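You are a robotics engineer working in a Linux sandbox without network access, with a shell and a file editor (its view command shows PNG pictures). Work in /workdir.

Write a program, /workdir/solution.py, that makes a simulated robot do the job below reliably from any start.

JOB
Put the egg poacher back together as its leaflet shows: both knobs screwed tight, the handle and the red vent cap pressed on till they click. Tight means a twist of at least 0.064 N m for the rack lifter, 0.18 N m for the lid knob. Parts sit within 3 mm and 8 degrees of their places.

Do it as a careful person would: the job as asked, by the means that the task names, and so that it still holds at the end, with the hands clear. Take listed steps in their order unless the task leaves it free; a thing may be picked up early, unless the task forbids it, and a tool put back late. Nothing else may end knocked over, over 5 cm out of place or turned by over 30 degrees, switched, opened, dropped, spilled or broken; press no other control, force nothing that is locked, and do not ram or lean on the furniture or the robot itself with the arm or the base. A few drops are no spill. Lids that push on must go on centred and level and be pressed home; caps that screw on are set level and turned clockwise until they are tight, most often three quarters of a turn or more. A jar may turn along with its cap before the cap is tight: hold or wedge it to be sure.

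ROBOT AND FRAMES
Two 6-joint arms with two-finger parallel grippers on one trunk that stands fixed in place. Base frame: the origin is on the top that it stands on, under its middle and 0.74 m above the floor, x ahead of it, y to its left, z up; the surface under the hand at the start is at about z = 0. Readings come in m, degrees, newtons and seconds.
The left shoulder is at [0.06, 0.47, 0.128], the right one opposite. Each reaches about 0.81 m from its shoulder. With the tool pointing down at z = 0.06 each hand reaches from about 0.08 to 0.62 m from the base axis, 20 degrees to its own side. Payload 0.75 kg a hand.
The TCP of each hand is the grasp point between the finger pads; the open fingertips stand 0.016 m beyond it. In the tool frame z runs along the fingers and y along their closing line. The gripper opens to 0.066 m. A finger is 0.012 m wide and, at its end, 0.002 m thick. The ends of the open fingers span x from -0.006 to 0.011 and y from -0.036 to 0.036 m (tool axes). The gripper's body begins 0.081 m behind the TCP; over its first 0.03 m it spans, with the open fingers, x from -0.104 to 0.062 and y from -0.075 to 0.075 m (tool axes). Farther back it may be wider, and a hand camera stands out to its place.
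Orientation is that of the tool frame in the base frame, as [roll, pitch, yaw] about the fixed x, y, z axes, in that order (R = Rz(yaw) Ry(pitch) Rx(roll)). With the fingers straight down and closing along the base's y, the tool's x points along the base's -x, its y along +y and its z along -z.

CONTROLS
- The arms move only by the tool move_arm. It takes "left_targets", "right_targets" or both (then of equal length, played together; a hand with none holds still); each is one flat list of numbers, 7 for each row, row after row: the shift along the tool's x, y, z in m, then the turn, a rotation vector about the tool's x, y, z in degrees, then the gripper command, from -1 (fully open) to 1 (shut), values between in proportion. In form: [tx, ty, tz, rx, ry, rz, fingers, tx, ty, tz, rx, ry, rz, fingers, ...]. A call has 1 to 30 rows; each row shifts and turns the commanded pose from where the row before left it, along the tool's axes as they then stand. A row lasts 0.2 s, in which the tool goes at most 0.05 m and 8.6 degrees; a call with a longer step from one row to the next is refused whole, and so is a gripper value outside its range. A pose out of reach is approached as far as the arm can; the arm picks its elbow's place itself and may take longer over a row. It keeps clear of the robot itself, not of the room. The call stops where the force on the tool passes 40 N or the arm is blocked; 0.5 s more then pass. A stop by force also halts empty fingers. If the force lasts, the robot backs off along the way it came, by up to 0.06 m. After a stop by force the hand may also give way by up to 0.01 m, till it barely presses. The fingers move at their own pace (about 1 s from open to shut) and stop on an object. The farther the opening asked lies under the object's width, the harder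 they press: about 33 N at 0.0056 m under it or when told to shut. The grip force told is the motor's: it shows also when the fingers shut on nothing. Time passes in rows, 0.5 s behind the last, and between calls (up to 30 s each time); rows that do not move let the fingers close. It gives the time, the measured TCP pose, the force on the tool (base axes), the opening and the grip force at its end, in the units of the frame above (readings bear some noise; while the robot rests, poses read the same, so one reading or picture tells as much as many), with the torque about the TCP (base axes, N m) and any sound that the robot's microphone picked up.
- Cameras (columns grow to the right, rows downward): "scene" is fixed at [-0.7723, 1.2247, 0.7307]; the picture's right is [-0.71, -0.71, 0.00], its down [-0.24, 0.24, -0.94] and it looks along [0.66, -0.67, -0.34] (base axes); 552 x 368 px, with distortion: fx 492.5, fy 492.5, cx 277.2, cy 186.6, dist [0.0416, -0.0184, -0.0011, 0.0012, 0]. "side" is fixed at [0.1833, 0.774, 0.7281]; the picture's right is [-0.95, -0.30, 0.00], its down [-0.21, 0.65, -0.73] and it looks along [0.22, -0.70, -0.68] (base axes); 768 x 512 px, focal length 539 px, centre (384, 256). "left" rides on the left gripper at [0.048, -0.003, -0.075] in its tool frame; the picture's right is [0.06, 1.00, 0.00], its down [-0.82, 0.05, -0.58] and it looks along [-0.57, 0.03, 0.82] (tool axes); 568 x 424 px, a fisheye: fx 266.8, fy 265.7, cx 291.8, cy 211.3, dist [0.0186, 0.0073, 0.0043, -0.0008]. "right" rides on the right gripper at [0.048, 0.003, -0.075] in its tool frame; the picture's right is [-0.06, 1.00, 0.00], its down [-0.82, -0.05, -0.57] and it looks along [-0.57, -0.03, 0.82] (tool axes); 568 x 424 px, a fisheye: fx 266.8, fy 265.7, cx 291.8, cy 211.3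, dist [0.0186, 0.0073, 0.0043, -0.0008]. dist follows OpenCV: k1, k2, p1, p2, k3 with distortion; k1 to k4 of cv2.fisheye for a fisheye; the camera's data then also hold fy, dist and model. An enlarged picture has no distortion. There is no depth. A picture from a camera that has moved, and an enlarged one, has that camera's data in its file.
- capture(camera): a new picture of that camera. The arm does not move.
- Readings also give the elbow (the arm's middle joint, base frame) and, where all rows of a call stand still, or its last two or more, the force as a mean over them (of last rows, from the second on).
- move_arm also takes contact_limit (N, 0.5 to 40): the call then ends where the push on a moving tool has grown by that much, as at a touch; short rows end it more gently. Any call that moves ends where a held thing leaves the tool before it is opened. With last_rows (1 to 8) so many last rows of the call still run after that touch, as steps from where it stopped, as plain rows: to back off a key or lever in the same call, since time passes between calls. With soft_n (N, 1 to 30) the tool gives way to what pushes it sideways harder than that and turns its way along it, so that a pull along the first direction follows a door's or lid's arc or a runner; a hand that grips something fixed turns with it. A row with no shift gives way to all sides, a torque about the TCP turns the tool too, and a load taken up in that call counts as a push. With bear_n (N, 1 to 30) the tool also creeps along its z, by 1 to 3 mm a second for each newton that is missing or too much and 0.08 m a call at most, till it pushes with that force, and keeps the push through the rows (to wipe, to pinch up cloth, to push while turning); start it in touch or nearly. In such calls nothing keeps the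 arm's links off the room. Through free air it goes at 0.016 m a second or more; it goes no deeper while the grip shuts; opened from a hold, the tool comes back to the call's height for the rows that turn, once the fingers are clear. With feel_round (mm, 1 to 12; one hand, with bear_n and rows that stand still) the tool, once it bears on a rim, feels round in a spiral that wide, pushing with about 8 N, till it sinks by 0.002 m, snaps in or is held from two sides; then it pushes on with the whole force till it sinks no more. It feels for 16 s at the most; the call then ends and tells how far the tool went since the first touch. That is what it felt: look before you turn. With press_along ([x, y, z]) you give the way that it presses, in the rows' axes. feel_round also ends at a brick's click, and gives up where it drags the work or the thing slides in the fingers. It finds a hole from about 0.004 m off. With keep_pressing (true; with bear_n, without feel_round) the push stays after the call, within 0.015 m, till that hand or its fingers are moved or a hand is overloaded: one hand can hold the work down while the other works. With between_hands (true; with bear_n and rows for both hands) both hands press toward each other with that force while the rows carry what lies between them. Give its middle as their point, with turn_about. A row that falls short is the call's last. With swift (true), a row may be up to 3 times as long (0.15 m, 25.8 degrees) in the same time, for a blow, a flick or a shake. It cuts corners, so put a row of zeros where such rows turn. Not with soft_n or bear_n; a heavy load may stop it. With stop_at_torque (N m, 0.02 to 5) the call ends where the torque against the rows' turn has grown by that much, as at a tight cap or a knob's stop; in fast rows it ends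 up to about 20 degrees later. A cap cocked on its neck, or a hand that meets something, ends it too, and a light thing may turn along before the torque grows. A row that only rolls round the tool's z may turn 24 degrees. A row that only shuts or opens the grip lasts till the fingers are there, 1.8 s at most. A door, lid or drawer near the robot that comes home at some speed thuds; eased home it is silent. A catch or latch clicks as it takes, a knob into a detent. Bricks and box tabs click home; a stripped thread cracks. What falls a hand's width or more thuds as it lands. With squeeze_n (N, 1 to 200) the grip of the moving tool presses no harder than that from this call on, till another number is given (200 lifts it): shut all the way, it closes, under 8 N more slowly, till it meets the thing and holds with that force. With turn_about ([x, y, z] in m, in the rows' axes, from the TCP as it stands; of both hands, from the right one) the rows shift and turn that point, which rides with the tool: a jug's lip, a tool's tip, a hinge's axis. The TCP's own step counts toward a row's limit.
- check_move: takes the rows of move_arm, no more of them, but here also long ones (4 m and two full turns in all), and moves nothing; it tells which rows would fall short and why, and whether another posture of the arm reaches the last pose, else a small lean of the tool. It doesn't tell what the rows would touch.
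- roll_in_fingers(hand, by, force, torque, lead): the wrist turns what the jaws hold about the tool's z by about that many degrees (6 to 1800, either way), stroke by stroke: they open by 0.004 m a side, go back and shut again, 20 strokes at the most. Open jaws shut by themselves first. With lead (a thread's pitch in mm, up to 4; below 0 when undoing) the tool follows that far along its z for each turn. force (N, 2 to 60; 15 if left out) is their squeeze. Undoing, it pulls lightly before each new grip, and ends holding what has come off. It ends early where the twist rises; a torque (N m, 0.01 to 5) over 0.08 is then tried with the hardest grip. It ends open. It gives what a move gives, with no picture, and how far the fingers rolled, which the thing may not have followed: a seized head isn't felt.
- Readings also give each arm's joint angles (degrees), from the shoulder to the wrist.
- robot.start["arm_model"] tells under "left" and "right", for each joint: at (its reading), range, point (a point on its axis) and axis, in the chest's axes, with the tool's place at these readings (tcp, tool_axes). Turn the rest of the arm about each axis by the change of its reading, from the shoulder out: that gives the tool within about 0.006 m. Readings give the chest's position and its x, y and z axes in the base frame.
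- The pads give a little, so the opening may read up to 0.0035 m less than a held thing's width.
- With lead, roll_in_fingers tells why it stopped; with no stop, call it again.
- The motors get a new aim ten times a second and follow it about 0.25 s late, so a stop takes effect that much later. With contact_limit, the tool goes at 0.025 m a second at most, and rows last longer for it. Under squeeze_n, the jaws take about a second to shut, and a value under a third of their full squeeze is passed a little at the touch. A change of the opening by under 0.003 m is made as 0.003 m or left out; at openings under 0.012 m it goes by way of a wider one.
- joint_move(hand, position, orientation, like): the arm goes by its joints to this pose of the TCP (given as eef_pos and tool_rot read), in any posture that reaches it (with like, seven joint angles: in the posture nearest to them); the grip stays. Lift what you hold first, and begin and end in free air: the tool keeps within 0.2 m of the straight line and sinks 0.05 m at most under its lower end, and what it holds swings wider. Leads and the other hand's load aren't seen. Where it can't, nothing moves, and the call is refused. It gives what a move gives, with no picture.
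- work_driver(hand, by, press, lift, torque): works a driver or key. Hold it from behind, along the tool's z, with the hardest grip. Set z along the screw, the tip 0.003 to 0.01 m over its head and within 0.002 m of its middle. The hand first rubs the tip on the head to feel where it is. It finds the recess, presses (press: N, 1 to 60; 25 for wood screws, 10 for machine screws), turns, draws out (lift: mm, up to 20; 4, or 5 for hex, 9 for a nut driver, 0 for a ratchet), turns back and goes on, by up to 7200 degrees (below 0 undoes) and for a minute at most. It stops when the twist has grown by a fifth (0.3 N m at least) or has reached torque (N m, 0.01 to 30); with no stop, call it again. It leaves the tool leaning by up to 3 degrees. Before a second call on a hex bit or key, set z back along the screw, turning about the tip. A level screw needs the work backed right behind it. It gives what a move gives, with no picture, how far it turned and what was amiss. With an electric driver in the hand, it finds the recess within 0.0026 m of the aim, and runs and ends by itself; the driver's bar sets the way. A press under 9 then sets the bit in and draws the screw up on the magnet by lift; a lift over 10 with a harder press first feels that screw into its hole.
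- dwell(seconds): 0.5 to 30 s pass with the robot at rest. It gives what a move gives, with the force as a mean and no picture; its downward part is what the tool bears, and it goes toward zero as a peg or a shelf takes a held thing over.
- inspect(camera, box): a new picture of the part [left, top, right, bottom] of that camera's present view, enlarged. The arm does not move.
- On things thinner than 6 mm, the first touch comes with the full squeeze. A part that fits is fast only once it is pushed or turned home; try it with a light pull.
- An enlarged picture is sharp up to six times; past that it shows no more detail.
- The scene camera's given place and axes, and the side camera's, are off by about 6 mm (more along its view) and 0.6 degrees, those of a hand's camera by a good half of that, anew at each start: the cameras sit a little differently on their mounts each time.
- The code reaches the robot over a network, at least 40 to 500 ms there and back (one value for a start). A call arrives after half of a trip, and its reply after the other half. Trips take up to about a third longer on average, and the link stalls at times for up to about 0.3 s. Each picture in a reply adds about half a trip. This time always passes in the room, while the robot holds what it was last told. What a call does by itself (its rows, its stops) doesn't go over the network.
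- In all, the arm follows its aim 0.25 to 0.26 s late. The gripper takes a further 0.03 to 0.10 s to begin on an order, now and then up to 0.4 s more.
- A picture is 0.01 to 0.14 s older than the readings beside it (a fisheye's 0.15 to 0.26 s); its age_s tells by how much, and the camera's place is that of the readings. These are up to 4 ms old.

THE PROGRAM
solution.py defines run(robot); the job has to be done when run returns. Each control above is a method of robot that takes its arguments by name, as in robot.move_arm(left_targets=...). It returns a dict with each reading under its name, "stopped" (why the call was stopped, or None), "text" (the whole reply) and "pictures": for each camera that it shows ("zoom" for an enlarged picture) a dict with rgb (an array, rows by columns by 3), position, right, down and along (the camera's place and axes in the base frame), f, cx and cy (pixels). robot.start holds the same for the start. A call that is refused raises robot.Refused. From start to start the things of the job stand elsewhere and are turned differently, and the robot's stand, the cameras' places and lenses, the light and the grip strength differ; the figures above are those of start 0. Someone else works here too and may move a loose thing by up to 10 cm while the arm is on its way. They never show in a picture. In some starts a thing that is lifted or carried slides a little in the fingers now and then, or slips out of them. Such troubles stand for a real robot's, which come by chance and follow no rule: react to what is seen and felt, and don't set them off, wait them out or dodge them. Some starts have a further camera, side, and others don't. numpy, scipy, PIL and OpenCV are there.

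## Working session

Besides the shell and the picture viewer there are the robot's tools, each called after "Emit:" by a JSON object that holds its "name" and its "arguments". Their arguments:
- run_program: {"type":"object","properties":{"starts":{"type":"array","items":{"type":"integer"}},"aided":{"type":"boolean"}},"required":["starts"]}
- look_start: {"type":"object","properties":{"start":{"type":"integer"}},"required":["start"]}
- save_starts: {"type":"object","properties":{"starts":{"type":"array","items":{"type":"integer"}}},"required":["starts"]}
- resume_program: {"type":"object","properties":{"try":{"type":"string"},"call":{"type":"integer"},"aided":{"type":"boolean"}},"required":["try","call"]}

Start 0 reads:
time: 0.0
left_eef_pos: [0.2948, 0.1966, 0.2873]
left_tool_rot: [179.5, -0.4, -180.0]
left_wrist_force: [-0.5, -0.3, -0.6]
left_torque: [-0.05, -0.04, 0.02]
left_width: 0.066
left_grasp_force: 0.1
left_joint angles: [49.3, 1.8, 0.0, 76.5, 0.0, 102.3, 49.3]
left_elbow: [0.1051, 0.418, 0.426]
right_eef_pos: [0.2752, -0.0909, 0.284]
right_tool_rot: [-179.4, -0.3, -179.9]
right_wrist_force: [0.4, -0.7, -0.2]
right_torque: [0.0, 0.0, 0.03]
right_width: 0.066
right_grasp_force: 0.2
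right_joint angles: [60.4, 18.5, 0.0, 54.0, 0.0, 108.2, 60.3]
right_elbow: [0.1351, -0.338, 0.3939]
chest position: [-0.0, 0.0002, 0.1279]
chest axes: [[1.0, 0.0004, 0.0], [-0.0004, 1.0, 0.0], [0.0, 0.0, 1.0]]
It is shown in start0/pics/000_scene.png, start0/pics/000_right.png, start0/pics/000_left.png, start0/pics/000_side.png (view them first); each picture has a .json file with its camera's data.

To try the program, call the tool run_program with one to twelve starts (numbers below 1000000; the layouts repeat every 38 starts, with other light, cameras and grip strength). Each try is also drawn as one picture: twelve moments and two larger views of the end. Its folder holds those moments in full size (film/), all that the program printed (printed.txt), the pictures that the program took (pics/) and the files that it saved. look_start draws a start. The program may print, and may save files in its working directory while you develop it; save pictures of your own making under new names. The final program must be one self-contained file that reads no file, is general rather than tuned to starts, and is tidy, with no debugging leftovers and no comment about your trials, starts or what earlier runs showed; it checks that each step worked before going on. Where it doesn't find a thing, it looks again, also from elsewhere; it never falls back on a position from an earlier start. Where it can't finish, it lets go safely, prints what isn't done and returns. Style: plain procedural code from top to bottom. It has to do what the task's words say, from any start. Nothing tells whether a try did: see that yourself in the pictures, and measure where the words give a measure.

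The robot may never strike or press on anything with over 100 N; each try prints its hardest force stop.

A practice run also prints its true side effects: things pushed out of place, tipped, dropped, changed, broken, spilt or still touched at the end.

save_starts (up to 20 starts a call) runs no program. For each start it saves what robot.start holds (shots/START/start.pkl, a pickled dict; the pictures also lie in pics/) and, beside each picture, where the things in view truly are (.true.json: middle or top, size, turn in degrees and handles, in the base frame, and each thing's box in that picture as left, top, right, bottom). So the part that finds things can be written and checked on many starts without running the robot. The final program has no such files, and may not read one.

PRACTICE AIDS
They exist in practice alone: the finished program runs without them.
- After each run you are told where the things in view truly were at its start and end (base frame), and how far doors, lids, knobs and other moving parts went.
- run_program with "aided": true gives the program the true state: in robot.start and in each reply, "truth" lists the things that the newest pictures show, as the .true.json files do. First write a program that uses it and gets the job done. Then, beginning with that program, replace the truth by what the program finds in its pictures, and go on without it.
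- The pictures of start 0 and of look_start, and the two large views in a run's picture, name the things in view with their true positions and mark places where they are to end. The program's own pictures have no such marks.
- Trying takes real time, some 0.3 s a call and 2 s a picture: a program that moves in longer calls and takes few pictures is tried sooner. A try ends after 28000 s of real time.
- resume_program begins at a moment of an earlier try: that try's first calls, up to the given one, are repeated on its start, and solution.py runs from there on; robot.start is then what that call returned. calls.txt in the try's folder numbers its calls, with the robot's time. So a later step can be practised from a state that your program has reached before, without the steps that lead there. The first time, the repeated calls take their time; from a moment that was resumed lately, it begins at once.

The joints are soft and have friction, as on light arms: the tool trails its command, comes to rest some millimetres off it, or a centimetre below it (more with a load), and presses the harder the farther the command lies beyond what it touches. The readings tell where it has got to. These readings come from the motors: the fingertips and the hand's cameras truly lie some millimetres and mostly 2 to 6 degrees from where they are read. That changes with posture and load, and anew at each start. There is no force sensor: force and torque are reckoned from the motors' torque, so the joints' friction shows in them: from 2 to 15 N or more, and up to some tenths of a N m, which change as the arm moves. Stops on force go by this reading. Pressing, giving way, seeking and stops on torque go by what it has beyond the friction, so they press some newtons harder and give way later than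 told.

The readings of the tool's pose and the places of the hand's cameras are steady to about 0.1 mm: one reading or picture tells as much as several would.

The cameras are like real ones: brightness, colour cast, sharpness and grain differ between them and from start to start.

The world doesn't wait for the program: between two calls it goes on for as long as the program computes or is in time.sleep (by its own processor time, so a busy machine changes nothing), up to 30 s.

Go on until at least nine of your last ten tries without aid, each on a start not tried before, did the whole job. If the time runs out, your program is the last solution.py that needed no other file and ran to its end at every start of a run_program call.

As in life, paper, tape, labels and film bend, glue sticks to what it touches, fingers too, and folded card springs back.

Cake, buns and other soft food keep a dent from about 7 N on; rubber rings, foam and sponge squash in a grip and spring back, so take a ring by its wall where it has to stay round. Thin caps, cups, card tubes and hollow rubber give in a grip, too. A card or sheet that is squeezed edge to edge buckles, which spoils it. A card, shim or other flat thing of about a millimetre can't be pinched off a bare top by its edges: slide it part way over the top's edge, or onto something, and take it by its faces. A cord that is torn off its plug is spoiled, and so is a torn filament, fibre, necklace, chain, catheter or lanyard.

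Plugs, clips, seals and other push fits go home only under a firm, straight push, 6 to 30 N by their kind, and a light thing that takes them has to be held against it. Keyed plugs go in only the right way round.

```bash
cd /workdir; ls -laR . | head -60; cat start0/pics/*.json; nproc; free -g; python3 -c "import cv2, scipy, numpy; print(cv2.__version__, scipy.__version__, numpy.__version__)"; python3 --version
```

```text
.:
total 16
drwxr-xr-x  4 agent agent 4096 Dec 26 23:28 .
drwxr-xr-x 22 root  root  4096 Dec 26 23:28 ..
drwxr-xr-x  2 agent agent 4096 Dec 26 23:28 pics
drwxr-xr-x  3 agent agent 4096 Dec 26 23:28 start0

./pics:
total 8
drwxr-xr-x 2 agent agent 4096 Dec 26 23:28 .
drwxr-xr-x 4 agent agent 4096 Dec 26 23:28 ..

./start0:
total 12
drwxr-xr-x 3 agent agent 4096 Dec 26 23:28 .
drwxr-xr-x 4 agent agent 4096 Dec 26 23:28 ..
drwxr-xr-x 2 agent agent 4096 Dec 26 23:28 pics

./start0/pics:
total 1592
drwxr-xr-x 2 agent agent   4096 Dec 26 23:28 .
drwxr-xr-x 3 agent agent   4096 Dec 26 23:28 ..
-rw-r--r-- 1 agent agent    269 Jan  1  1970 000_left.json
-rw-r--r-- 1 agent agent 383231 Jan  1  1970 000_left.png
-rw-r--r-- 1 agent agent    274 Jan  1  1970 000_right.json
-rw-r--r-- 1 agent agent 368220 Jan  1  1970 000_right.png
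-rw-r--r-- 1 agent agent    279 Jan  1  1970 000_scene.json
-rw-r--r-- 1 agent agent 292862 Jan  1  1970 000_scene.png
-rw-r--r-- 1 agent agent    198 Jan  1  1970 000_side.json
-rw-r--r-- 1 agent agent 554862 Jan  1  1970 000_side.png
{"position": [0.2471, 0.193, 0.363], "right": [-0.0599, 0.9982, 0.0075], "down": [0.8208, 0.045, 0.5694], "along": [0.568, 0.0403, -0.822], "f": 266.8, "cx": 291.8, "cy": 211.3, "fy": 265.7, "dist": [0.0186, 0.0073, 0.0043, -0.0008], "model": "fisheye", "age_s": 0.195}{"position": [0.2274, -0.0877, 0.359], "right": [0.0573, 0.9983, -0.0108], "down": [0.8206, -0.041, 0.5701], "along": [0.5687, -0.0415, -0.8214], "f": 266.8, "cx": 291.8, "cy": 211.3, "fy": 265.7, "dist": [0.0186, 0.0073, 0.0043, -0.0008], "model": "fisheye", "age_s": 0.19}{"position": [-0.7723, 1.2247, 0.7307], "right": [-0.7077, -0.7066, 0.0], "down": [-0.2408, 0.2412, -0.9401], "along": [0.6642, -0.6653, -0.3409], "f": 492.5, "cx": 277.2, "cy": 186.6, "fy": 492.5, "dist": [0.0416, -0.0184, -0.0011, 0.0012, 0], "model": "radial", "age_s": 0.098}{"position": [0.1833, 0.774, 0.7281], "right": [-0.9535, -0.3015, 0.0], "down": [-0.2059, 0.6511, -0.7306], "along": [0.2202, -0.6966, -0.6829], "f": 539.3, "cx": 384.0, "cy": 256.0, "age_s": 0.113}2
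               total        used        free      shared  buff/cache   available
Mem:               3           0           3           0           0           3
Swap:              0           0           0
4.12.0 1.16.1 2.3.5
Python 3.13.15
```

View /workdir/start0/pics/000_scene.png

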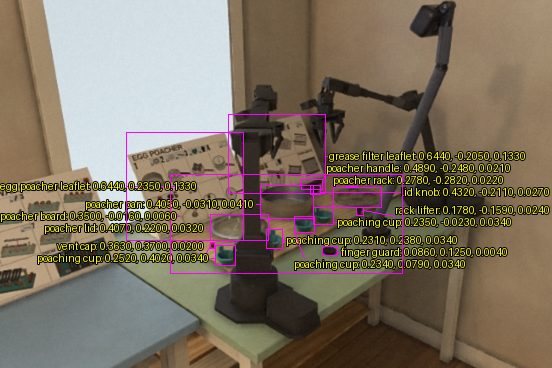

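View /workdir/start0/pics/000_right.png

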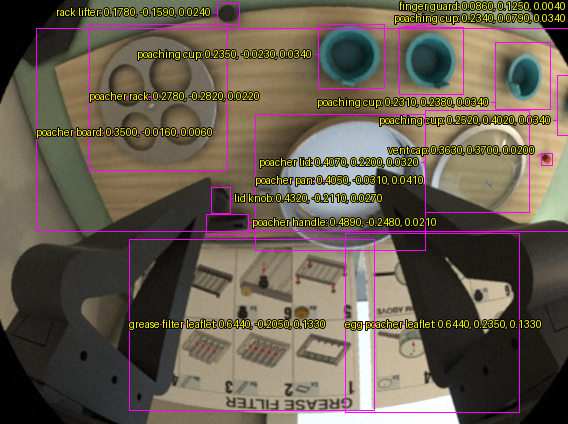

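View /workdir/start0/pics/000_left.png

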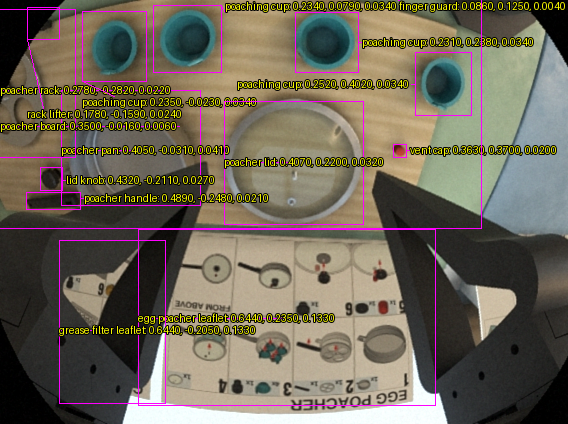

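View /workdir/start0/pics/000_side.png

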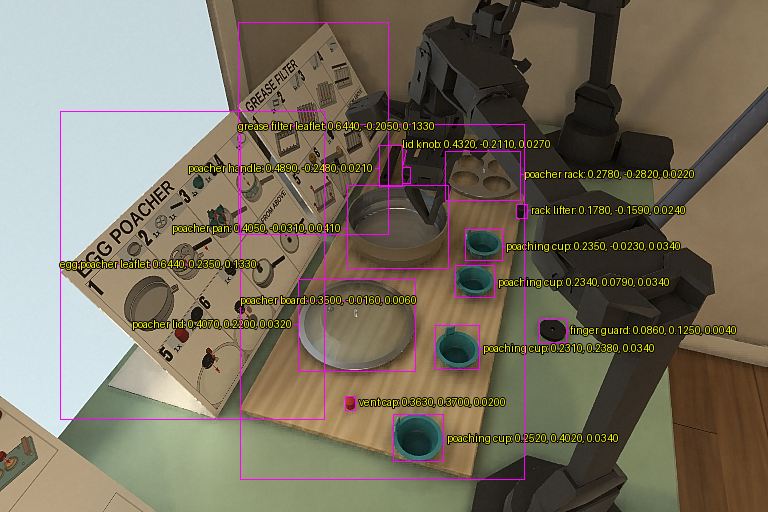

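Emit:
{"name": "save_starts", "arguments": {"starts": [0,1,2,3,4,5,6,7,8,9,10,11,12,13,14,15,16,17,18,19]}}

```text
shots/0: start.pkl, pics/000_scene.true.json, pics/000_right.true.json, pics/000_left.true.json, pics/000_side.true.json
shots/1: start.pkl, pics/000_scene.true.json, pics/000_right.true.json, pics/000_left.true.json, pics/000_side.true.json
shots/2: start.pkl, pics/000_scene.true.json, pics/000_right.true.json, pics/000_left.true.json, pics/000_side.true.json
shots/3: start.pkl, pics/000_scene.true.json, pics/000_right.true.json, pics/000_left.true.json, pics/000_side.true.json
shots/4: start.pkl, pics/000_scene.true.json, pics/000_right.true.json, pics/000_left.true.json, pics/000_side.true.json
shots/5: start.pkl, pics/000_scene.true.json, pics/000_right.true.json, pics/000_left.true.json, pics/000_side.true.json
shots/6: start.pkl, pics/000_scene.true.json, pics/000_right.true.json, pics/000_left.true.json, pics/000_side.true.json
shots/7: start.pkl, pics/000_scene.true.json, pics/000_right.true.json, pics/000_left.true.json, pics/000_side.true.json
shots/8: start.pkl, pics/000_scene.true.json, pics/000_right.true.json, pics/000_left.true.json, pics/000_side.true.json
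shots/9: start.pkl, pics/000_scene.true.json, pics/000_right.true.json, pics/000_left.true.json, pics/000_side.true.json
shots/10: start.pkl, pics/000_scene.true.json, pics/000_right.true.json, pics/000_left.true.json, pics/000_side.true.json
shots/11: start.pkl, pics/000_scene.true.json, pics/000_right.true.json, pics/000_left.true.json, pics/000_side.true.json
shots/12: start.pkl, pics/000_scene.true.json, pics/000_right.true.json, pics/000_left.true.json, pics/000_side.true.json
shots/13: start.pkl, pics/000_scene.true.json, pics/000_right.true.json, pics/000_left.true.json, pics/000_side.true.json
shots/14: start.pkl, pics/000_scene.true.json, pics/000_right.true.json, pics/000_left.true.json, pics/000_side.true.json
shots/15: start.pkl, pics/000_scene.true.json, pics/000_right.true.json, pics/000_left.true.json, pics/000_side.true.json
shots/16: start.pkl, pics/000_scene.true.json, pics/000_right.true.json, pics/000_left.true.json, pics/000_side.true.json
shots/17: start.pkl, pics/000_scene.true.json, pics/000_right.true.json, pics/000_left.true.json, pics/000_side.true.json
shots/18: start.pkl, pics/000_scene.true.json, pics/000_right.true.json, pics/000_left.true.json, pics/000_side.true.json
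shots/19: start.pkl, pics/000_scene.true.json, pics/000_right.true.json, pics/000_left.true.json, pics/000_side.true.json
```

```bash
cd /workdir; cat > solution.py <<'EOF'
import numpy as np, pickle
def run(robot):
    s = robot.start
    print({k: v for k, v in s.items() if k not in ('pictures',)})
    for box in ([150,230,440,420],[160,230,300,330],[280,230,420,330],[160,310,300,410],[280,310,420,410]):
        r = robot.inspect(camera='left', box=box)
        print(r['text'])
        print({k:(v if k!='rgb' else v.shape) for k,v in r['pictures']['zoom'].items()})
    r = robot.inspect(camera='side', box=[50,100,330,420])
    print(r)
EOF
```

```text
(no output)
```

Emit:
{"name": "run_program", "arguments": {"starts": [0], "aided": true}}

```text
start 0: the program ran to its end; ended at 1 s after 6 calls; force stops 0; side effects: none; picture: runs/002_start0/film.png
truly, at the start (base frame, m): poacher pan middle [0.405, -0.031, 0.041], turned -89.0 degrees; poacher rack middle [0.278, -0.282, 0.022], turned -89.0 degrees; poaching cup middle [0.252, 0.402, 0.034], turned -97.0 degrees; poaching cup middle [0.231, 0.238, 0.034], turned -145.0 degrees; poaching cup middle [0.234, 0.079, 0.034], turned -64.0 degrees; poaching cup middle [0.235, -0.023, 0.034], turned -99.0 degrees; poacher lid middle [0.407, 0.22, 0.032], turned -89.0 degrees; finger guard middle [0.086, 0.125, 0.004], turned -68.0 degrees; rack lifter middle [0.178, -0.159, 0.024], turned -138.0 degrees; lid knob middle [0.432, -0.211, 0.027], turned -14.0 degrees; vent cap middle [0.363, 0.37, 0.02], turned 9.0 degrees; poacher handle middle [0.489, -0.248, 0.021], turned -85.0 degrees; poacher board middle [0.35, -0.016, 0.006], turned -89.0 degrees; egg poacher leaflet middle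 [0.644, 0.235, 0.133], turned -90.0 degrees; grease filter leaflet middle [0.644, -0.205, 0.133], turned -90.0 degrees
truly, at the end (base frame, m): poacher pan middle [0.405, -0.031, 0.041], turned -89.0 degrees; poacher rack middle [0.278, -0.282, 0.022], turned -89.0 degrees; poaching cup middle [0.252, 0.402, 0.034], turned -97.0 degrees; poaching cup middle [0.231, 0.238, 0.034], turned -145.0 degrees; poaching cup middle [0.234, 0.079, 0.034], turned -64.0 degrees; poaching cup middle [0.235, -0.023, 0.034], turned -99.0 degrees; poacher lid middle [0.407, 0.22, 0.032], turned -89.0 degrees; finger guard middle [0.086, 0.125, 0.004], turned -68.0 degrees; rack lifter middle [0.178, -0.159, 0.024], turned -138.0 degrees; lid knob middle [0.432, -0.211, 0.027], turned -14.0 degrees; vent cap middle [0.363, 0.37, 0.02], turned 9.0 degrees; poacher handle middle [0.489, -0.248, 0.021], turned -85.0 degrees; poacher board middle [0.35, -0.016, 0.006], turned -89.0 degrees; egg poacher leaflet middle [0.644, 0.235, 0.133], turned -90.0 degrees; grease filter leaflet middle [0.644, -0.205, 0.133], turned -90.0 degrees
lt': 0, 'foot_top_z': [0.012, 0.052]}, {'name': 'finger guard', 'centre': [0.086, 0.125, 0.004], 'size': [0.044, 0.044, 0.008], 'yaw': -68.0, 'tilt': 0, 'foot_top_z': [0.0, 0.008]}, {'name': 'rack lifter', 'centre': [0.178, -0.159, 0.024], 'size': [0.021, 0.021, 0.024], 'yaw': -138.0, 'tilt': 0, 'foot_top_z': [0.012, 0.037]}, {'name': 'lid knob', 'centre': [0.432, -0.211, 0.027], 'size': [0.038, 0.038, 0.029], 'yaw': -14.0, 'tilt': 0, 'foot_top_z': [0.012, 0.041]}, {'name': 'vent cap', 'centre': [0.363, 0.37, 0.02], 'size': [0.015, 0.015, 0.015], 'yaw': 9.0, 'tilt': 0, 'foot_top_z': [0.012, 0.027]}, {'name': 'poacher handle', 'centre': [0.489, -0.248,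 0.021], 'size': [0.149, 0.024, 0.018], 'yaw': -85.0, 'tilt': 0, 'foot_top_z': [0.012, 0.03]}, {'name': 'poacher board', 'centre': [0.35, -0.016, 0.006], 'size': [0.88, 0.35, 0.012], 'yaw': -89.0, 'tilt': 0, 'foot_top_z': [0.0, 0.012]}, {'name': 'egg poacher leaflet', 'centre': [0.644, 0.235, 0.133], 'size': [0.42, 0.193, 0.265], 'yaw': -90.0, 'tilt': 0, 'foot_top_z': [0.0, 0.265]}, {'name': 'grease filter leaflet', 'centre': [0.644, -0.205, 0.133], 'size': [0.42, 0.193, 0.265], 'yaw': -90.0, 'tilt': 0, 'foot_top_z': [0.0, 0.265]}], 'pictures': {'zoom': {'position': array([0.1833, 0.774 , 0.7281]), 'right': array([-0.9535, -0.3015,  0.    ]), 'down': array([-0.2059,  0.6511, -0.7306]), 'along': array([ 0.2202, -0.6966, -0.6829]), 'f': 862.9, 'cx': 614.4, 'cy': 249.6, 'age_s': 0.089, 'rgb': array([[[209, 225, 231],
        [208, 224, 230],
        [208, 224, 231],
        ...,
        [ 66,  65,  63],
        [ 81,  80,  76],
        [ 22,  18,  13]],

       [[211, 228, 234],
        [210, 228, 233],
        [210, 227, 233],
        ...,
        [ 71,  69,  67],
        [ 40,  38,  34],
        [ 14,  11,   5]],

       [[208, 226, 231],
        [209, 226, 232],
        [210, 226, 231],
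        ...,
        [ 47,  45,  43],
        [ 16,  13,   9],
        [ 21,  18,  14]],

       ...,

       [[ 28,   6,   0],
        [157, 142, 127],
        [147, 135, 116],
        ...,
        [163, 135,  91],
        [161, 133,  89],
        [163, 135,  91]],

       [[ 99,  87,  71],
        [151, 140, 121],
        [140, 127, 106],
        ...,
        [163, 135,  91],
        [163, 135,  91],
        [164, 136,  93]],

       [[145, 135, 116],
        [142, 131, 110],
        [150, 135, 112],
        ...,
        [163, 134,  91],
        [163, 134,  91],
        [164, 135,  92]]], shape=(512, 768, 3), dtype=uint8)}}}
```

```bash
cd /workdir; ls -R runs/002_start0 | head -50; cat runs/002_start0/calls.txt; head -c 9000 runs/002_start0/printed.txt; echo; cat shots/0/pics/000_side.true.json
```

```text
runs/002_start0:
calls.txt
film
film.png
pics
printed.txt
solution.py

runs/002_start0/film:
00_0s.png
01_0s.png
02_0s.png
03_0s.png
04_0s.png
05_0s.png
06_1s.png
07_1s.png
08_1s.png
09_1s.png
10_1s.png
11_1s.png

runs/002_start0/pics:
000_left.json
000_left.png
000_right.json
000_right.png
000_scene.json
000_scene.png
000_side.json
000_side.png
001_zoom.json
001_zoom.png
002_zoom.json
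002_zoom.png
003_zoom.json
003_zoom.png
004_zoom.json
004_zoom.png
005_zoom.json
005_zoom.png
006_zoom.json
006_zoom.png
1 0.1 s inspect
2 0.3 s inspect
3 0.5 s inspect
4 0.7 s inspect
5 0.9 s inspect
6 1.1 s inspect
{'stopped': None, 'text': 'time: 0.0\nleft_eef_pos: [0.2948, 0.1966, 0.2873]\nleft_tool_rot: [179.5, -0.4, -180.0]\nleft_wrist_force: [-0.5, -0.3, -0.6]\nleft_torque: [-0.05, -0.04, 0.02]\nleft_width: 0.066\nleft_grasp_force: 0.1\nleft_joint angles: [49.3, 1.8, 0.0, 76.5, 0.0, 102.3, 49.3]\nleft_elbow: [0.1051, 0.418, 0.426]\nright_eef_pos: [0.2752, -0.0909, 0.284]\nright_tool_rot: [-179.4, -0.3, -179.9]\nright_wrist_force: [0.4, -0.7, -0.2]\nright_torque: [0.0, 0.0, 0.03]\nright_width: 0.066\nright_grasp_force: 0.2\nright_joint angles: [60.4, 18.5, 0.0, 54.0, 0.0, 108.2, 60.3]\nright_elbow: [0.1351, -0.338, 0.3939]\nchest position: [-0.0, 0.0002, 0.1279]\nchest axes: [[1.0, 0.0004, 0.0], [-0.0004, 1.0, 0.0], [0.0, 0.0, 1.0]]', 'time': 0.0, 'left_eef_pos': [0.2948, 0.1966, 0.2873], 'left_tool_rot': [179.5, -0.4, -180.0], 'left_wrist_force': [-0.5, -0.3, -0.6], 'left_torque': [-0.05, -0.04, 0.02], 'left_width': 0.066, 'left_grasp_force': 0.1, 'left_joint angles': [49.3, 1.8, 0.0, 76.5, 0.0, 102.3, 49.3], 'left_elbow': [0.1051, 0.418, 0.426], 'right_eef_pos': [0.2752, -0.0909, 0.284], 'right_tool_rot': [-179.4, -0.3, -179.9], 'right_wrist_force': [0.4, -0.7, -0.2], 'right_torque': [0.0, 0.0, 0.03], 'right_width': 0.066, 'right_grasp_force': 0.2, 'right_joint angles': [60.4, 18.5, 0.0, 54.0, 0.0, 108.2, 60.3], 'right_elbow': [0.1351, -0.338, 0.3939], 'chest position': [-0.0, 0.0002, 0.1279], 'chest axes': [[1.0, 0.0004, 0.0], [-0.0004, 1.0, 0.0], [0.0, 0.0, 1.0]], 'truth': [{'name': 'poacher pan', 'centre': [0.405, -0.031, 0.041], 'size': [0.23, 0.199, 0.058],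 'yaw': -89.0, 'tilt': 0, 'foot_top_z': [0.012, 0.07]}, {'name': 'poacher rack', 'centre': [0.278, -0.282, 0.022], 'size': [0.186, 0.186, 0.02], 'yaw': -89.0, 'tilt': 0, 'foot_top_z': [0.012, 0.032]}, {'name': 'poaching cup', 'centre': [0.252, 0.402, 0.034], 'size': [0.069, 0.066, 0.043], 'yaw': -97.0, 'tilt': 0, 'foot_top_z': [0.012, 0.055]}, {'name': 'poaching cup', 'centre': [0.231, 0.238, 0.034], 'size': [0.069, 0.066, 0.043], 'yaw': -145.0, 'tilt': 0, 'foot_top_z': [0.012, 0.055]}, {'name': 'poaching cup', 'centre': [0.234, 0.079, 0.034], 'size': [0.069, 0.066, 0.043], 'yaw': -64.0, 'tilt': 0, 'foot_top_z': [0.012, 0.055]}, {'name': 'poaching cup', 'centre': [0.235, -0.023, 0.034], 'size': [0.069, 0.066, 0.043], 'yaw': -99.0, 'tilt': 0, 'foot_top_z': [0.012, 0.055]}, {'name': 'poacher lid', 'centre': [0.407, 0.22, 0.032], 'size': [0.198, 0.198, 0.04], 'yaw': -89.0, 'tilt': 0, 'foot_top_z': [0.012, 0.052]}, {'name': 'finger guard', 'centre': [0.086, 0.125, 0.004], 'size': [0.044, 0.044, 0.008], 'yaw': -68.0, 'tilt': 0, 'foot_top_z': [0.0, 0.008]}, {'name': 'rack lifter', 'centre': [0.178, -0.159, 0.024], 'size': [0.021, 0.021, 0.024], 'yaw': -138.0, 'tilt': 0, 'foot_top_z': [0.012, 0.037]}, {'name': 'lid knob', 'centre': [0.432, -0.211, 0.027], 'size': [0.038, 0.038, 0.029], 'yaw': -14.0, 'tilt': 0, 'foot_top_z': [0.012, 0.041]}, {'name': 'vent cap', 'centre': [0.363, 0.37, 0.02], 'size': [0.015, 0.015, 0.015], 'yaw': 9.0, 'tilt': 0, 'foot_top_z': [0.012, 0.027]}, {'name': 'poacher handle', 'centre': [0.489, -0.248, 0.021], 'size': [0.149, 0.024, 0.018], 'yaw': -85.0, 'tilt': 0, 'foot_top_z': [0.012, 0.03]}, {'name': 'poacher board', 'centre': [0.35, -0.016, 0.006], 'size': [0.88, 0.35, 0.012], 'yaw': -89.0, 'tilt': 0, 'foot_top_z': [0.0, 0.012]}, {'name': 'egg poacher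 leaflet', 'centre': [0.644, 0.235, 0.133], 'size': [0.42, 0.193, 0.265], 'yaw': -90.0, 'tilt': 0, 'foot_top_z': [0.0, 0.265]}, {'name': 'grease filter leaflet', 'centre': [0.644, -0.205, 0.133], 'size': [0.42, 0.193, 0.265], 'yaw': -90.0, 'tilt': 0, 'foot_top_z': [0.0, 0.265]}], 'arm_model': {'left': {'at': [49.34, 1.8, 0.0, 76.49, 0.02, 102.32, 49.27], 'range': [[-175.0, 175.0], [-104.0, 70.0], [0.0, 0.0], [2.0, 178.0], [-175.0, 175.0], [-105.0, 126.0], [-175.0, 175.0]], 'point': [[0.06, 0.47, -0.048], [0.06, 0.47, 0.0], [0.06, 0.47, 0.0], [0.1049, 0.4177, 0.298], [0.2325, 0.2692, 0.3386], [0.2963, 0.1949, 0.3589], [0.2956, 0.1957, 0.2542]], 'axis': [[0.0, 0.0, -1.0], [0.7585, 0.6516, 0.0], [0.0, 0.0, 0.0], [0.7585, 0.6516, 0.0], [-0.6381, 0.7428, -0.203], [0.7586, 0.6516, -0.0003], [0.0072, -0.0079, 0.9999]], 'slides': [False, False, False, False, False, False, False], 'tcp': [0.295, 0.1965, 0.1592], 'tool_axes': [[-1.0, 0.0004, 0.0064], [0.0005, 1.0, 0.0079], [-0.0064, 0.0079, -0.9999]]}, 'right': {'at': [60.4, 18.54, 0.0, 53.95, 0.04, 108.17, 60.26], 'range': [[-175.0, 175.0], [-104.0, 70.0], [0.0, 0.0], [2.0, 178.0], [-175.0, 175.0], [-105.0, 126.0], [-175.0, 175.0]], 'point': [[0.06, -0.47, -0.048], [0.06, -0.47, 0.0], [0.06, -0.47, 0.0], [0.135, -0.338, 0.2655], [0.2292, -0.1721, 0.3257], [0.2763, -0.0892, 0.3558], [0.2757, -0.0902, 0.251]], 'axis': [[0.0, 0.0, 1.0], [-0.8695, 0.4939, 0.0], [0.0, 0.0, 0.0], [-0.8695, 0.4939, 0.0], [0.4711, 0.8292, 0.3008], [-0.8696, 0.4938, 0.0007], [-0.0063, -0.0098, -0.9999]], 'slides': [False, False, False, False, False, False, False], 'tcp': [0.2751, -0.0912, 0.156], 'tool_axes': [[-1.0, -0.0018, 0.0055], [-0.0019, 1.0, -0.0098], [-0.0055, -0.0098, -0.9999]]}}}
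1.39 times; it has an f, cx and cy of its own
{'position': array([0.2472, 0.1929, 0.363 ]), 'right': array([-0.0595,  0.9982,  0.0075]), 'down': array([0.8209, 0.0446, 0.5694]), 'along': array([ 0.5681,  0.0401, -0.822 ]), 'f': 370.1, 'cx': 275.9, 'cy': 64.3, 'age_s': 0.195, 'rgb': (568, 568, 3)}
3.50 times; it has an f, cx and cy of its own
{'position': array([0.2472, 0.1929, 0.363 ]), 'right': array([-0.0595,  0.9982,  0.0075]), 'down': array([0.8209, 0.0446, 0.5694]), 'along': array([ 0.5681,  0.0401, -0.822 ]), 'f': 934.1, 'cx': 537.0, 'cy': 7.9, 'age_s': 0.205, 'rgb': (568, 568, 3)}
3.53 times; it has an f, cx and cy of its own
{'position': array([0.2472, 0.1929, 0.363 ]), 'right': array([-0.0595,  0.9982,  0.0075]), 'down': array([0.8209, 0.0446, 0.5694]), 'along': array([ 0.5681,  0.0401, -0.822 ]), 'f': 940.6, 'cx': 44.0, 'cy': 7.3, 'age_s': 0.204, 'rgb': (568, 568, 3)}
3.03 times; it has an f, cx and cy of its own
{'position': array([0.2472, 0.1929, 0.363 ]), 'right': array([-0.0595,  0.9982,  0.0075]), 'down': array([0.8209, 0.0446, 0.5695]), 'along': array([ 0.5681,  0.0401, -0.822 ]), 'f': 809.0, 'cx': 537.4, 'cy': -280.2, 'age_s': 0.204, 'rgb': (568, 568, 3)}
3.06 times; it has an f, cx and cy of its own
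{'position': array([0.2472, 0.1929, 0.363 ]), 'right': array([-0.0595,  0.9982,  0.0075]), 'down': array([0.8209, 0.0446, 0.5695]), 'along': array([ 0.5681,  0.0401, -0.822 ]), 'f': 816.1, 'cx': 43.5, 'cy': -282.8, 'age_s': 0.204, 'rgb': (568, 568, 3)}
{'stopped': None, 'text': '1.60 times; it has an f, cx and cy of its own', '1.60 times; it has an f, cx and cy of its own': '', 'truth': [{'name': 'poacher pan', 'centre': [0.405, -0.031, 0.041], 'size': [0.23, 0.199, 0.058], 'yaw': -89.0, 'tilt': 0, 'foot_top_z': [0.012, 0.07]}, {'name': 'poacher rack', 'centre': [0.278, -0.282, 0.022], 'size': [0.186, 0.186, 0.02], 'yaw': -89.0, 'tilt': 0, 'foot_top_z': [0.012, 0.032]}, {'name': 'poaching cup', 'centre': [0.252, 0.402, 0.034], 'size': [0.069, 0.066, 0.043], 'yaw': -97.0, 'tilt': 0, 'foot_top_z': [0.012, 0.055]}, {'name': 'poaching cup', 'centre': [0.231, 0.238, 0.034], 'size': [0.069, 0.066, 0.043], 'yaw': -145.0, 'tilt': 0, 'foot_top_z': [0.012, 0.055]}, {'name': 'poaching cup', 'centre': [0.234, 0.079, 0.034], 'size': [0.069, 0.066, 0.043], 'yaw': -64.0, 'tilt': 0, 'foot_top_z': [0.012, 0.055]}, {'name': 'poaching cup', 'centre': [0.235, -0.023, 0.034], 'size': [0.069, 0.066, 0.043], 'yaw': -99.0, 'tilt': 0, 'foot_top_z': [0.012, 0.055]}, {'name': 'poacher lid', 'centre': [0.407, 0.22, 0.032], 'size': [0.198, 0.198, 0.04], 'yaw': -89.0, 'tilt': 0, 'foot_top_z': [0.012, 0.052]}, {'name': 'finger guard', 'centre': [0.086, 0.125, 0.004], 'size': [0.044, 0.044, 0.008], 'yaw': -68.0, 'tilt': 0, 'foot_top_z': [0.0, 0.008]}, {'name': 'rack lifter', 'centre': [0.178, -0.159, 0.024], 'size': [0.021, 0.021, 0.024], 'yaw': -138.0, 'tilt': 0, 'foot_top_z': [0.012, 0.037]}, {'name': 'lid knob', 'centre': [0.432, -0.211, 0.027], 'size': [0.038, 0.038, 0.029], 'yaw': -14.0, 'tilt': 0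, 'foot_top_z': [0.012, 0.041]}, {'name': 'vent cap', 'centre': [0.363, 0.37, 0.02], 'size': [0.015, 0.015, 0.015], 'yaw': 9.0, 'tilt': 0, 'foot_top_z': [0.012, 0.027]}, {'name': 'poacher handle', 'centre': [0.489, -0.248, 0.021], 'size': [0.149, 0.024, 0.018], 'yaw': -85.0, 'tilt': 0, 'foot_top_z': [0.012, 0.03]}, {'name': 'poacher board', 'centre': [0.35, -0.016, 0.006], 'size': [0.88, 0.35, 0.012], 'yaw': -89.0, 'tilt': 0, 'foot_top_z': [0.0, 0.012]}, {'name': 'egg poacher leaflet', 'centre': [0.644, 0.235, 0.133], 'size': [0.42, 0.193, 0.265], 'yaw': -90.0, 'tilt': 0, 'foot_top_z': [0.0, 0.265]}, {'name': 'grease filter leaflet', 'centre': [0.644, -0.205, 0.133], 'size': [0.42, 0.193, 0.265], 'yaw': -90.0, 'tilt': 0, 'foot_top_z': [0.0, 0.265]}], 'pictures': {'zoom': {'position': array([0.1833, 0.774 , 0.7281]), 'right': arr
{"time_s": 0.0, "things": [{"name": "poacher pan", "centre": [0.405, -0.031, 0.041], "size": [0.23, 0.199, 0.058], "yaw": -89.0, "tilt": 0, "foot_top_z": [0.012, 0.07], "box": [347, 185, 448, 268]}, {"name": "poacher rack", "centre": [0.278, -0.282, 0.022], "size": [0.186, 0.186, 0.02], "yaw": -89.0, "tilt": 0, "foot_top_z": [0.012, 0.032], "box": [445, 151, 520, 200]}, {"name": "poaching cup", "centre": [0.252, 0.402, 0.034], "size": [0.069, 0.066, 0.043], "yaw": -97.0, "tilt": 0, "foot_top_z": [0.012, 0.055], "box": [393, 414, 443, 461]}, {"name": "poaching cup", "centre": [0.231, 0.238, 0.034], "size": [0.069, 0.066, 0.043], "yaw": -145.0, "tilt": 0, "foot_top_z": [0.012, 0.055], "box": [435, 325, 479, 369]}, {"name": "poaching cup", "centre": [0.234, 0.079, 0.034], "size": [0.069, 0.066, 0.043], "yaw": -64.0, "tilt": 0, "foot_top_z": [0.012, 0.055], "box": [455, 265, 494, 297]}, {"name": "poaching cup", "centre": [0.235, -0.023, 0.034], "size":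 [0.069, 0.066, 0.043], "yaw": -99.0, "tilt": 0, "foot_top_z": [0.012, 0.055], "box": [465, 229, 502, 260]}, {"name": "poacher lid", "centre": [0.407, 0.22, 0.032], "size": [0.198, 0.198, 0.04], "yaw": -89.0, "tilt": 0, "foot_top_z": [0.012, 0.052], "box": [298, 279, 415, 371]}, {"name": "finger guard", "centre": [0.086, 0.125, 0.004], "size": [0.044, 0.044, 0.008], "yaw": -68.0, "tilt": 0, "foot_top_z": [0.0, 0.008], "box": [539, 319, 566, 342]}, {"name": "rack lifter", "centre": [0.178, -0.159, 0.024], "size": [0.021, 0.021, 0.024], "yaw": -138.0, "tilt": 0, "foot_top_z": [0.012, 0.037], "box": [516, 204, 527, 218]}, {"name": "lid knob", "centre": [0.432, -0.211, 0.027], "size": [0.038, 0.038, 0.029], "yaw": -14.0, "tilt": 0, "foot_top_z": [0.012, 0.041], "box": [402, 167, 410, 183]}, {"name": "vent cap", "centre": [0.363, 0.37, 0.02], "size": [0.015, 0.015, 0.015], "yaw": 9.0, "tilt": 0, "foot_top_z": [0.012, 0.027], "box": [345, 396, 355, 410]}, {"name": "poacher handle", "centre": [0.489, -0.248, 0.021], "size": [0.149, 0.024, 0.018], "yaw": -85.0, "tilt": 0, "foot_top_z": [0.012, 0.03], "box": [379, 145, 402, 186]}, {"name": "poacher board", "centre": [0.35, -0.016, 0.006], "size": [0.88, 0.35, 0.012], "yaw": -89.0, "tilt": 0, "foot_top_z": [0.0, 0.012], "box": [240, 124, 524, 479]}, {"name": "egg poacher leaflet", "centre": [0.644, 0.235, 0.133], "size": [0.42, 0.193, 0.265], "yaw": -90.0, "tilt": 0, "foot_top_z": [0.0, 0.265], "box": [60, 111, 324, 419]}, {"name": "grease filter leaflet", "centre": [0.644, -0.205, 0.133], "size": [0.42, 0.193, 0.265], "yaw": -90.0, "tilt": 0, "foot_top_z": [0.0, 0.265], "box": [238, 22, 388, 234]}]}
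```

```bash
cd /workdir; mkdir -p tmp; python3 -c "
from PIL import Image
ims=[Image.open(f'runs/002_start0/pics/00{i}_zoom.png').rotate(180) for i in (5,4,3,2)]
W=Image.new('RGB',(1136,1136))
for i,im in enumerate(ims): W.paste(im,((i%2)*568,(i//2)*568))
W.save('tmp/leaf.png')
"
```

```text
(no output)
```

View /workdir/tmp/leaf.png

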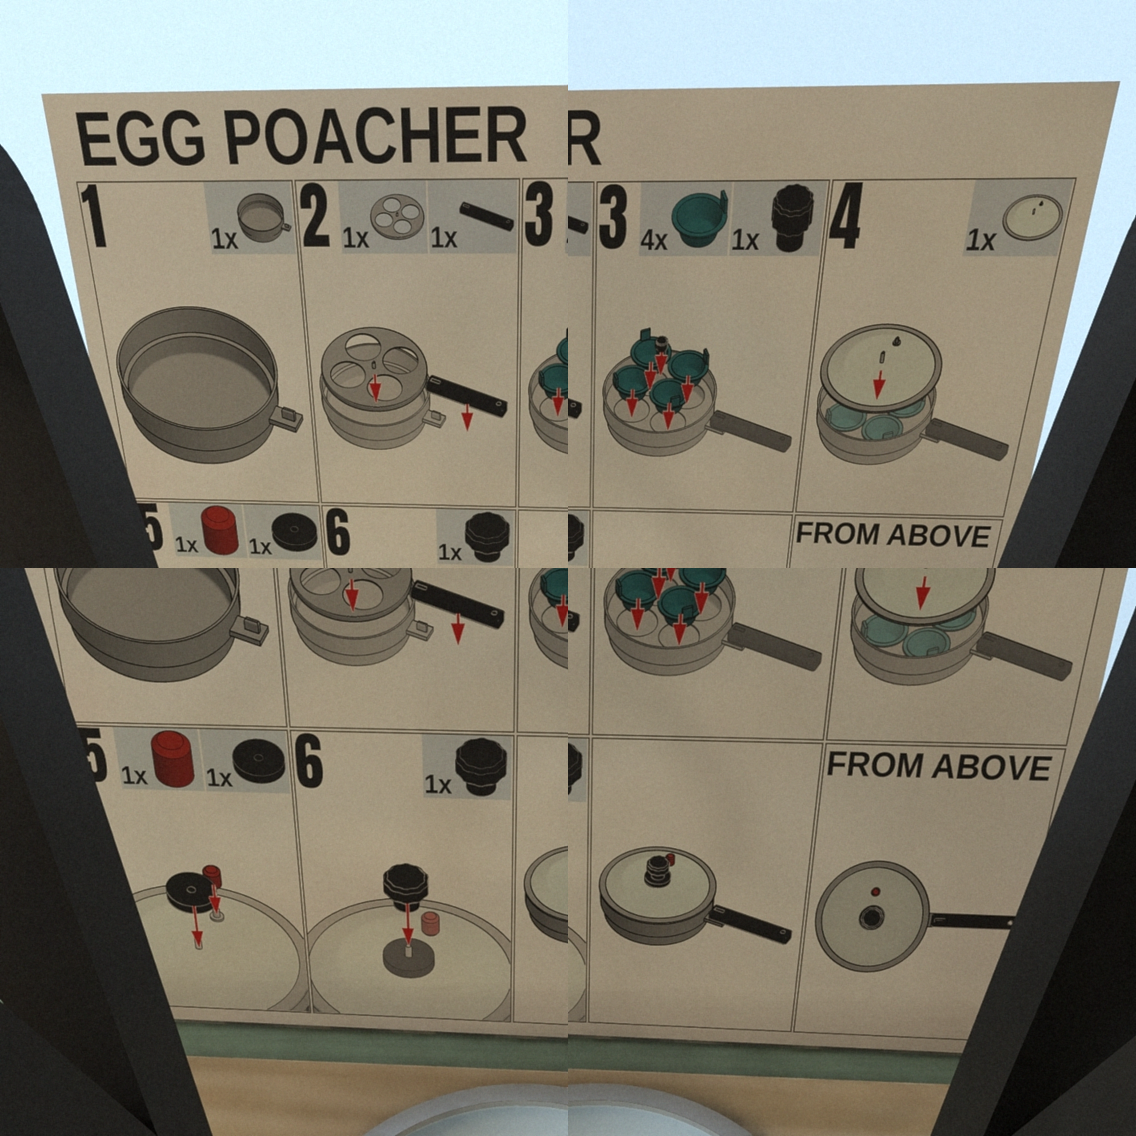

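Emit:
{"name": "save_starts", "arguments": {"starts": [38,39,40,41,42,43,44,45,46,47,48,49,50,51,52,53,54,55,56,57]}}

```text
shots/38: start.pkl, pics/000_scene.true.json, pics/000_right.true.json, pics/000_left.true.json, pics/000_side.true.json
shots/39: start.pkl, pics/000_scene.true.json, pics/000_right.true.json, pics/000_left.true.json, pics/000_side.true.json
shots/40: start.pkl, pics/000_scene.true.json, pics/000_right.true.json, pics/000_left.true.json, pics/000_side.true.json
shots/41: start.pkl, pics/000_scene.true.json, pics/000_right.true.json, pics/000_left.true.json, pics/000_side.true.json
shots/42: start.pkl, pics/000_scene.true.json, pics/000_right.true.json, pics/000_left.true.json, pics/000_side.true.json
shots/43: start.pkl, pics/000_scene.true.json, pics/000_right.true.json, pics/000_left.true.json, pics/000_side.true.json
shots/44: start.pkl, pics/000_scene.true.json, pics/000_right.true.json, pics/000_left.true.json, pics/000_side.true.json
shots/45: start.pkl, pics/000_scene.true.json, pics/000_right.true.json, pics/000_left.true.json, pics/000_side.true.json
shots/46: start.pkl, pics/000_scene.true.json, pics/000_right.true.json, pics/000_left.true.json, pics/000_side.true.json
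shots/47: start.pkl, pics/000_scene.true.json, pics/000_right.true.json, pics/000_left.true.json, pics/000_side.true.json
shots/48: start.pkl, pics/000_scene.true.json, pics/000_right.true.json, pics/000_left.true.json, pics/000_side.true.json
shots/49: start.pkl, pics/000_scene.true.json, pics/000_right.true.json, pics/000_left.true.json, pics/000_side.true.json
shots/50: start.pkl, pics/000_scene.true.json, pics/000_right.true.json, pics/000_left.true.json, pics/000_side.true.json
shots/51: start.pkl, pics/000_scene.true.json, pics/000_right.true.json, pics/000_left.true.json, pics/000_side.true.json
shots/52: start.pkl, pics/000_scene.true.json, pics/000_right.true.json, pics/000_left.true.json, pics/000_side.true.json
shots/53: start.pkl, pics/000_scene.true.json, pics/000_right.true.json, pics/000_left.true.json, pics/000_side.true.json
shots/54: start.pkl, pics/000_scene.true.json, pics/000_right.true.json, pics/000_left.true.json, pics/000_side.true.json
shots/55: start.pkl, pics/000_scene.true.json, pics/000_right.true.json, pics/000_left.true.json, pics/000_side.true.json
shots/56: start.pkl, pics/000_scene.true.json, pics/000_right.true.json, pics/000_left.true.json, pics/000_side.true.json
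shots/57: start.pkl, pics/000_scene.true.json, pics/000_right.true.json, pics/000_left.true.json, pics/000_side.true.json
```

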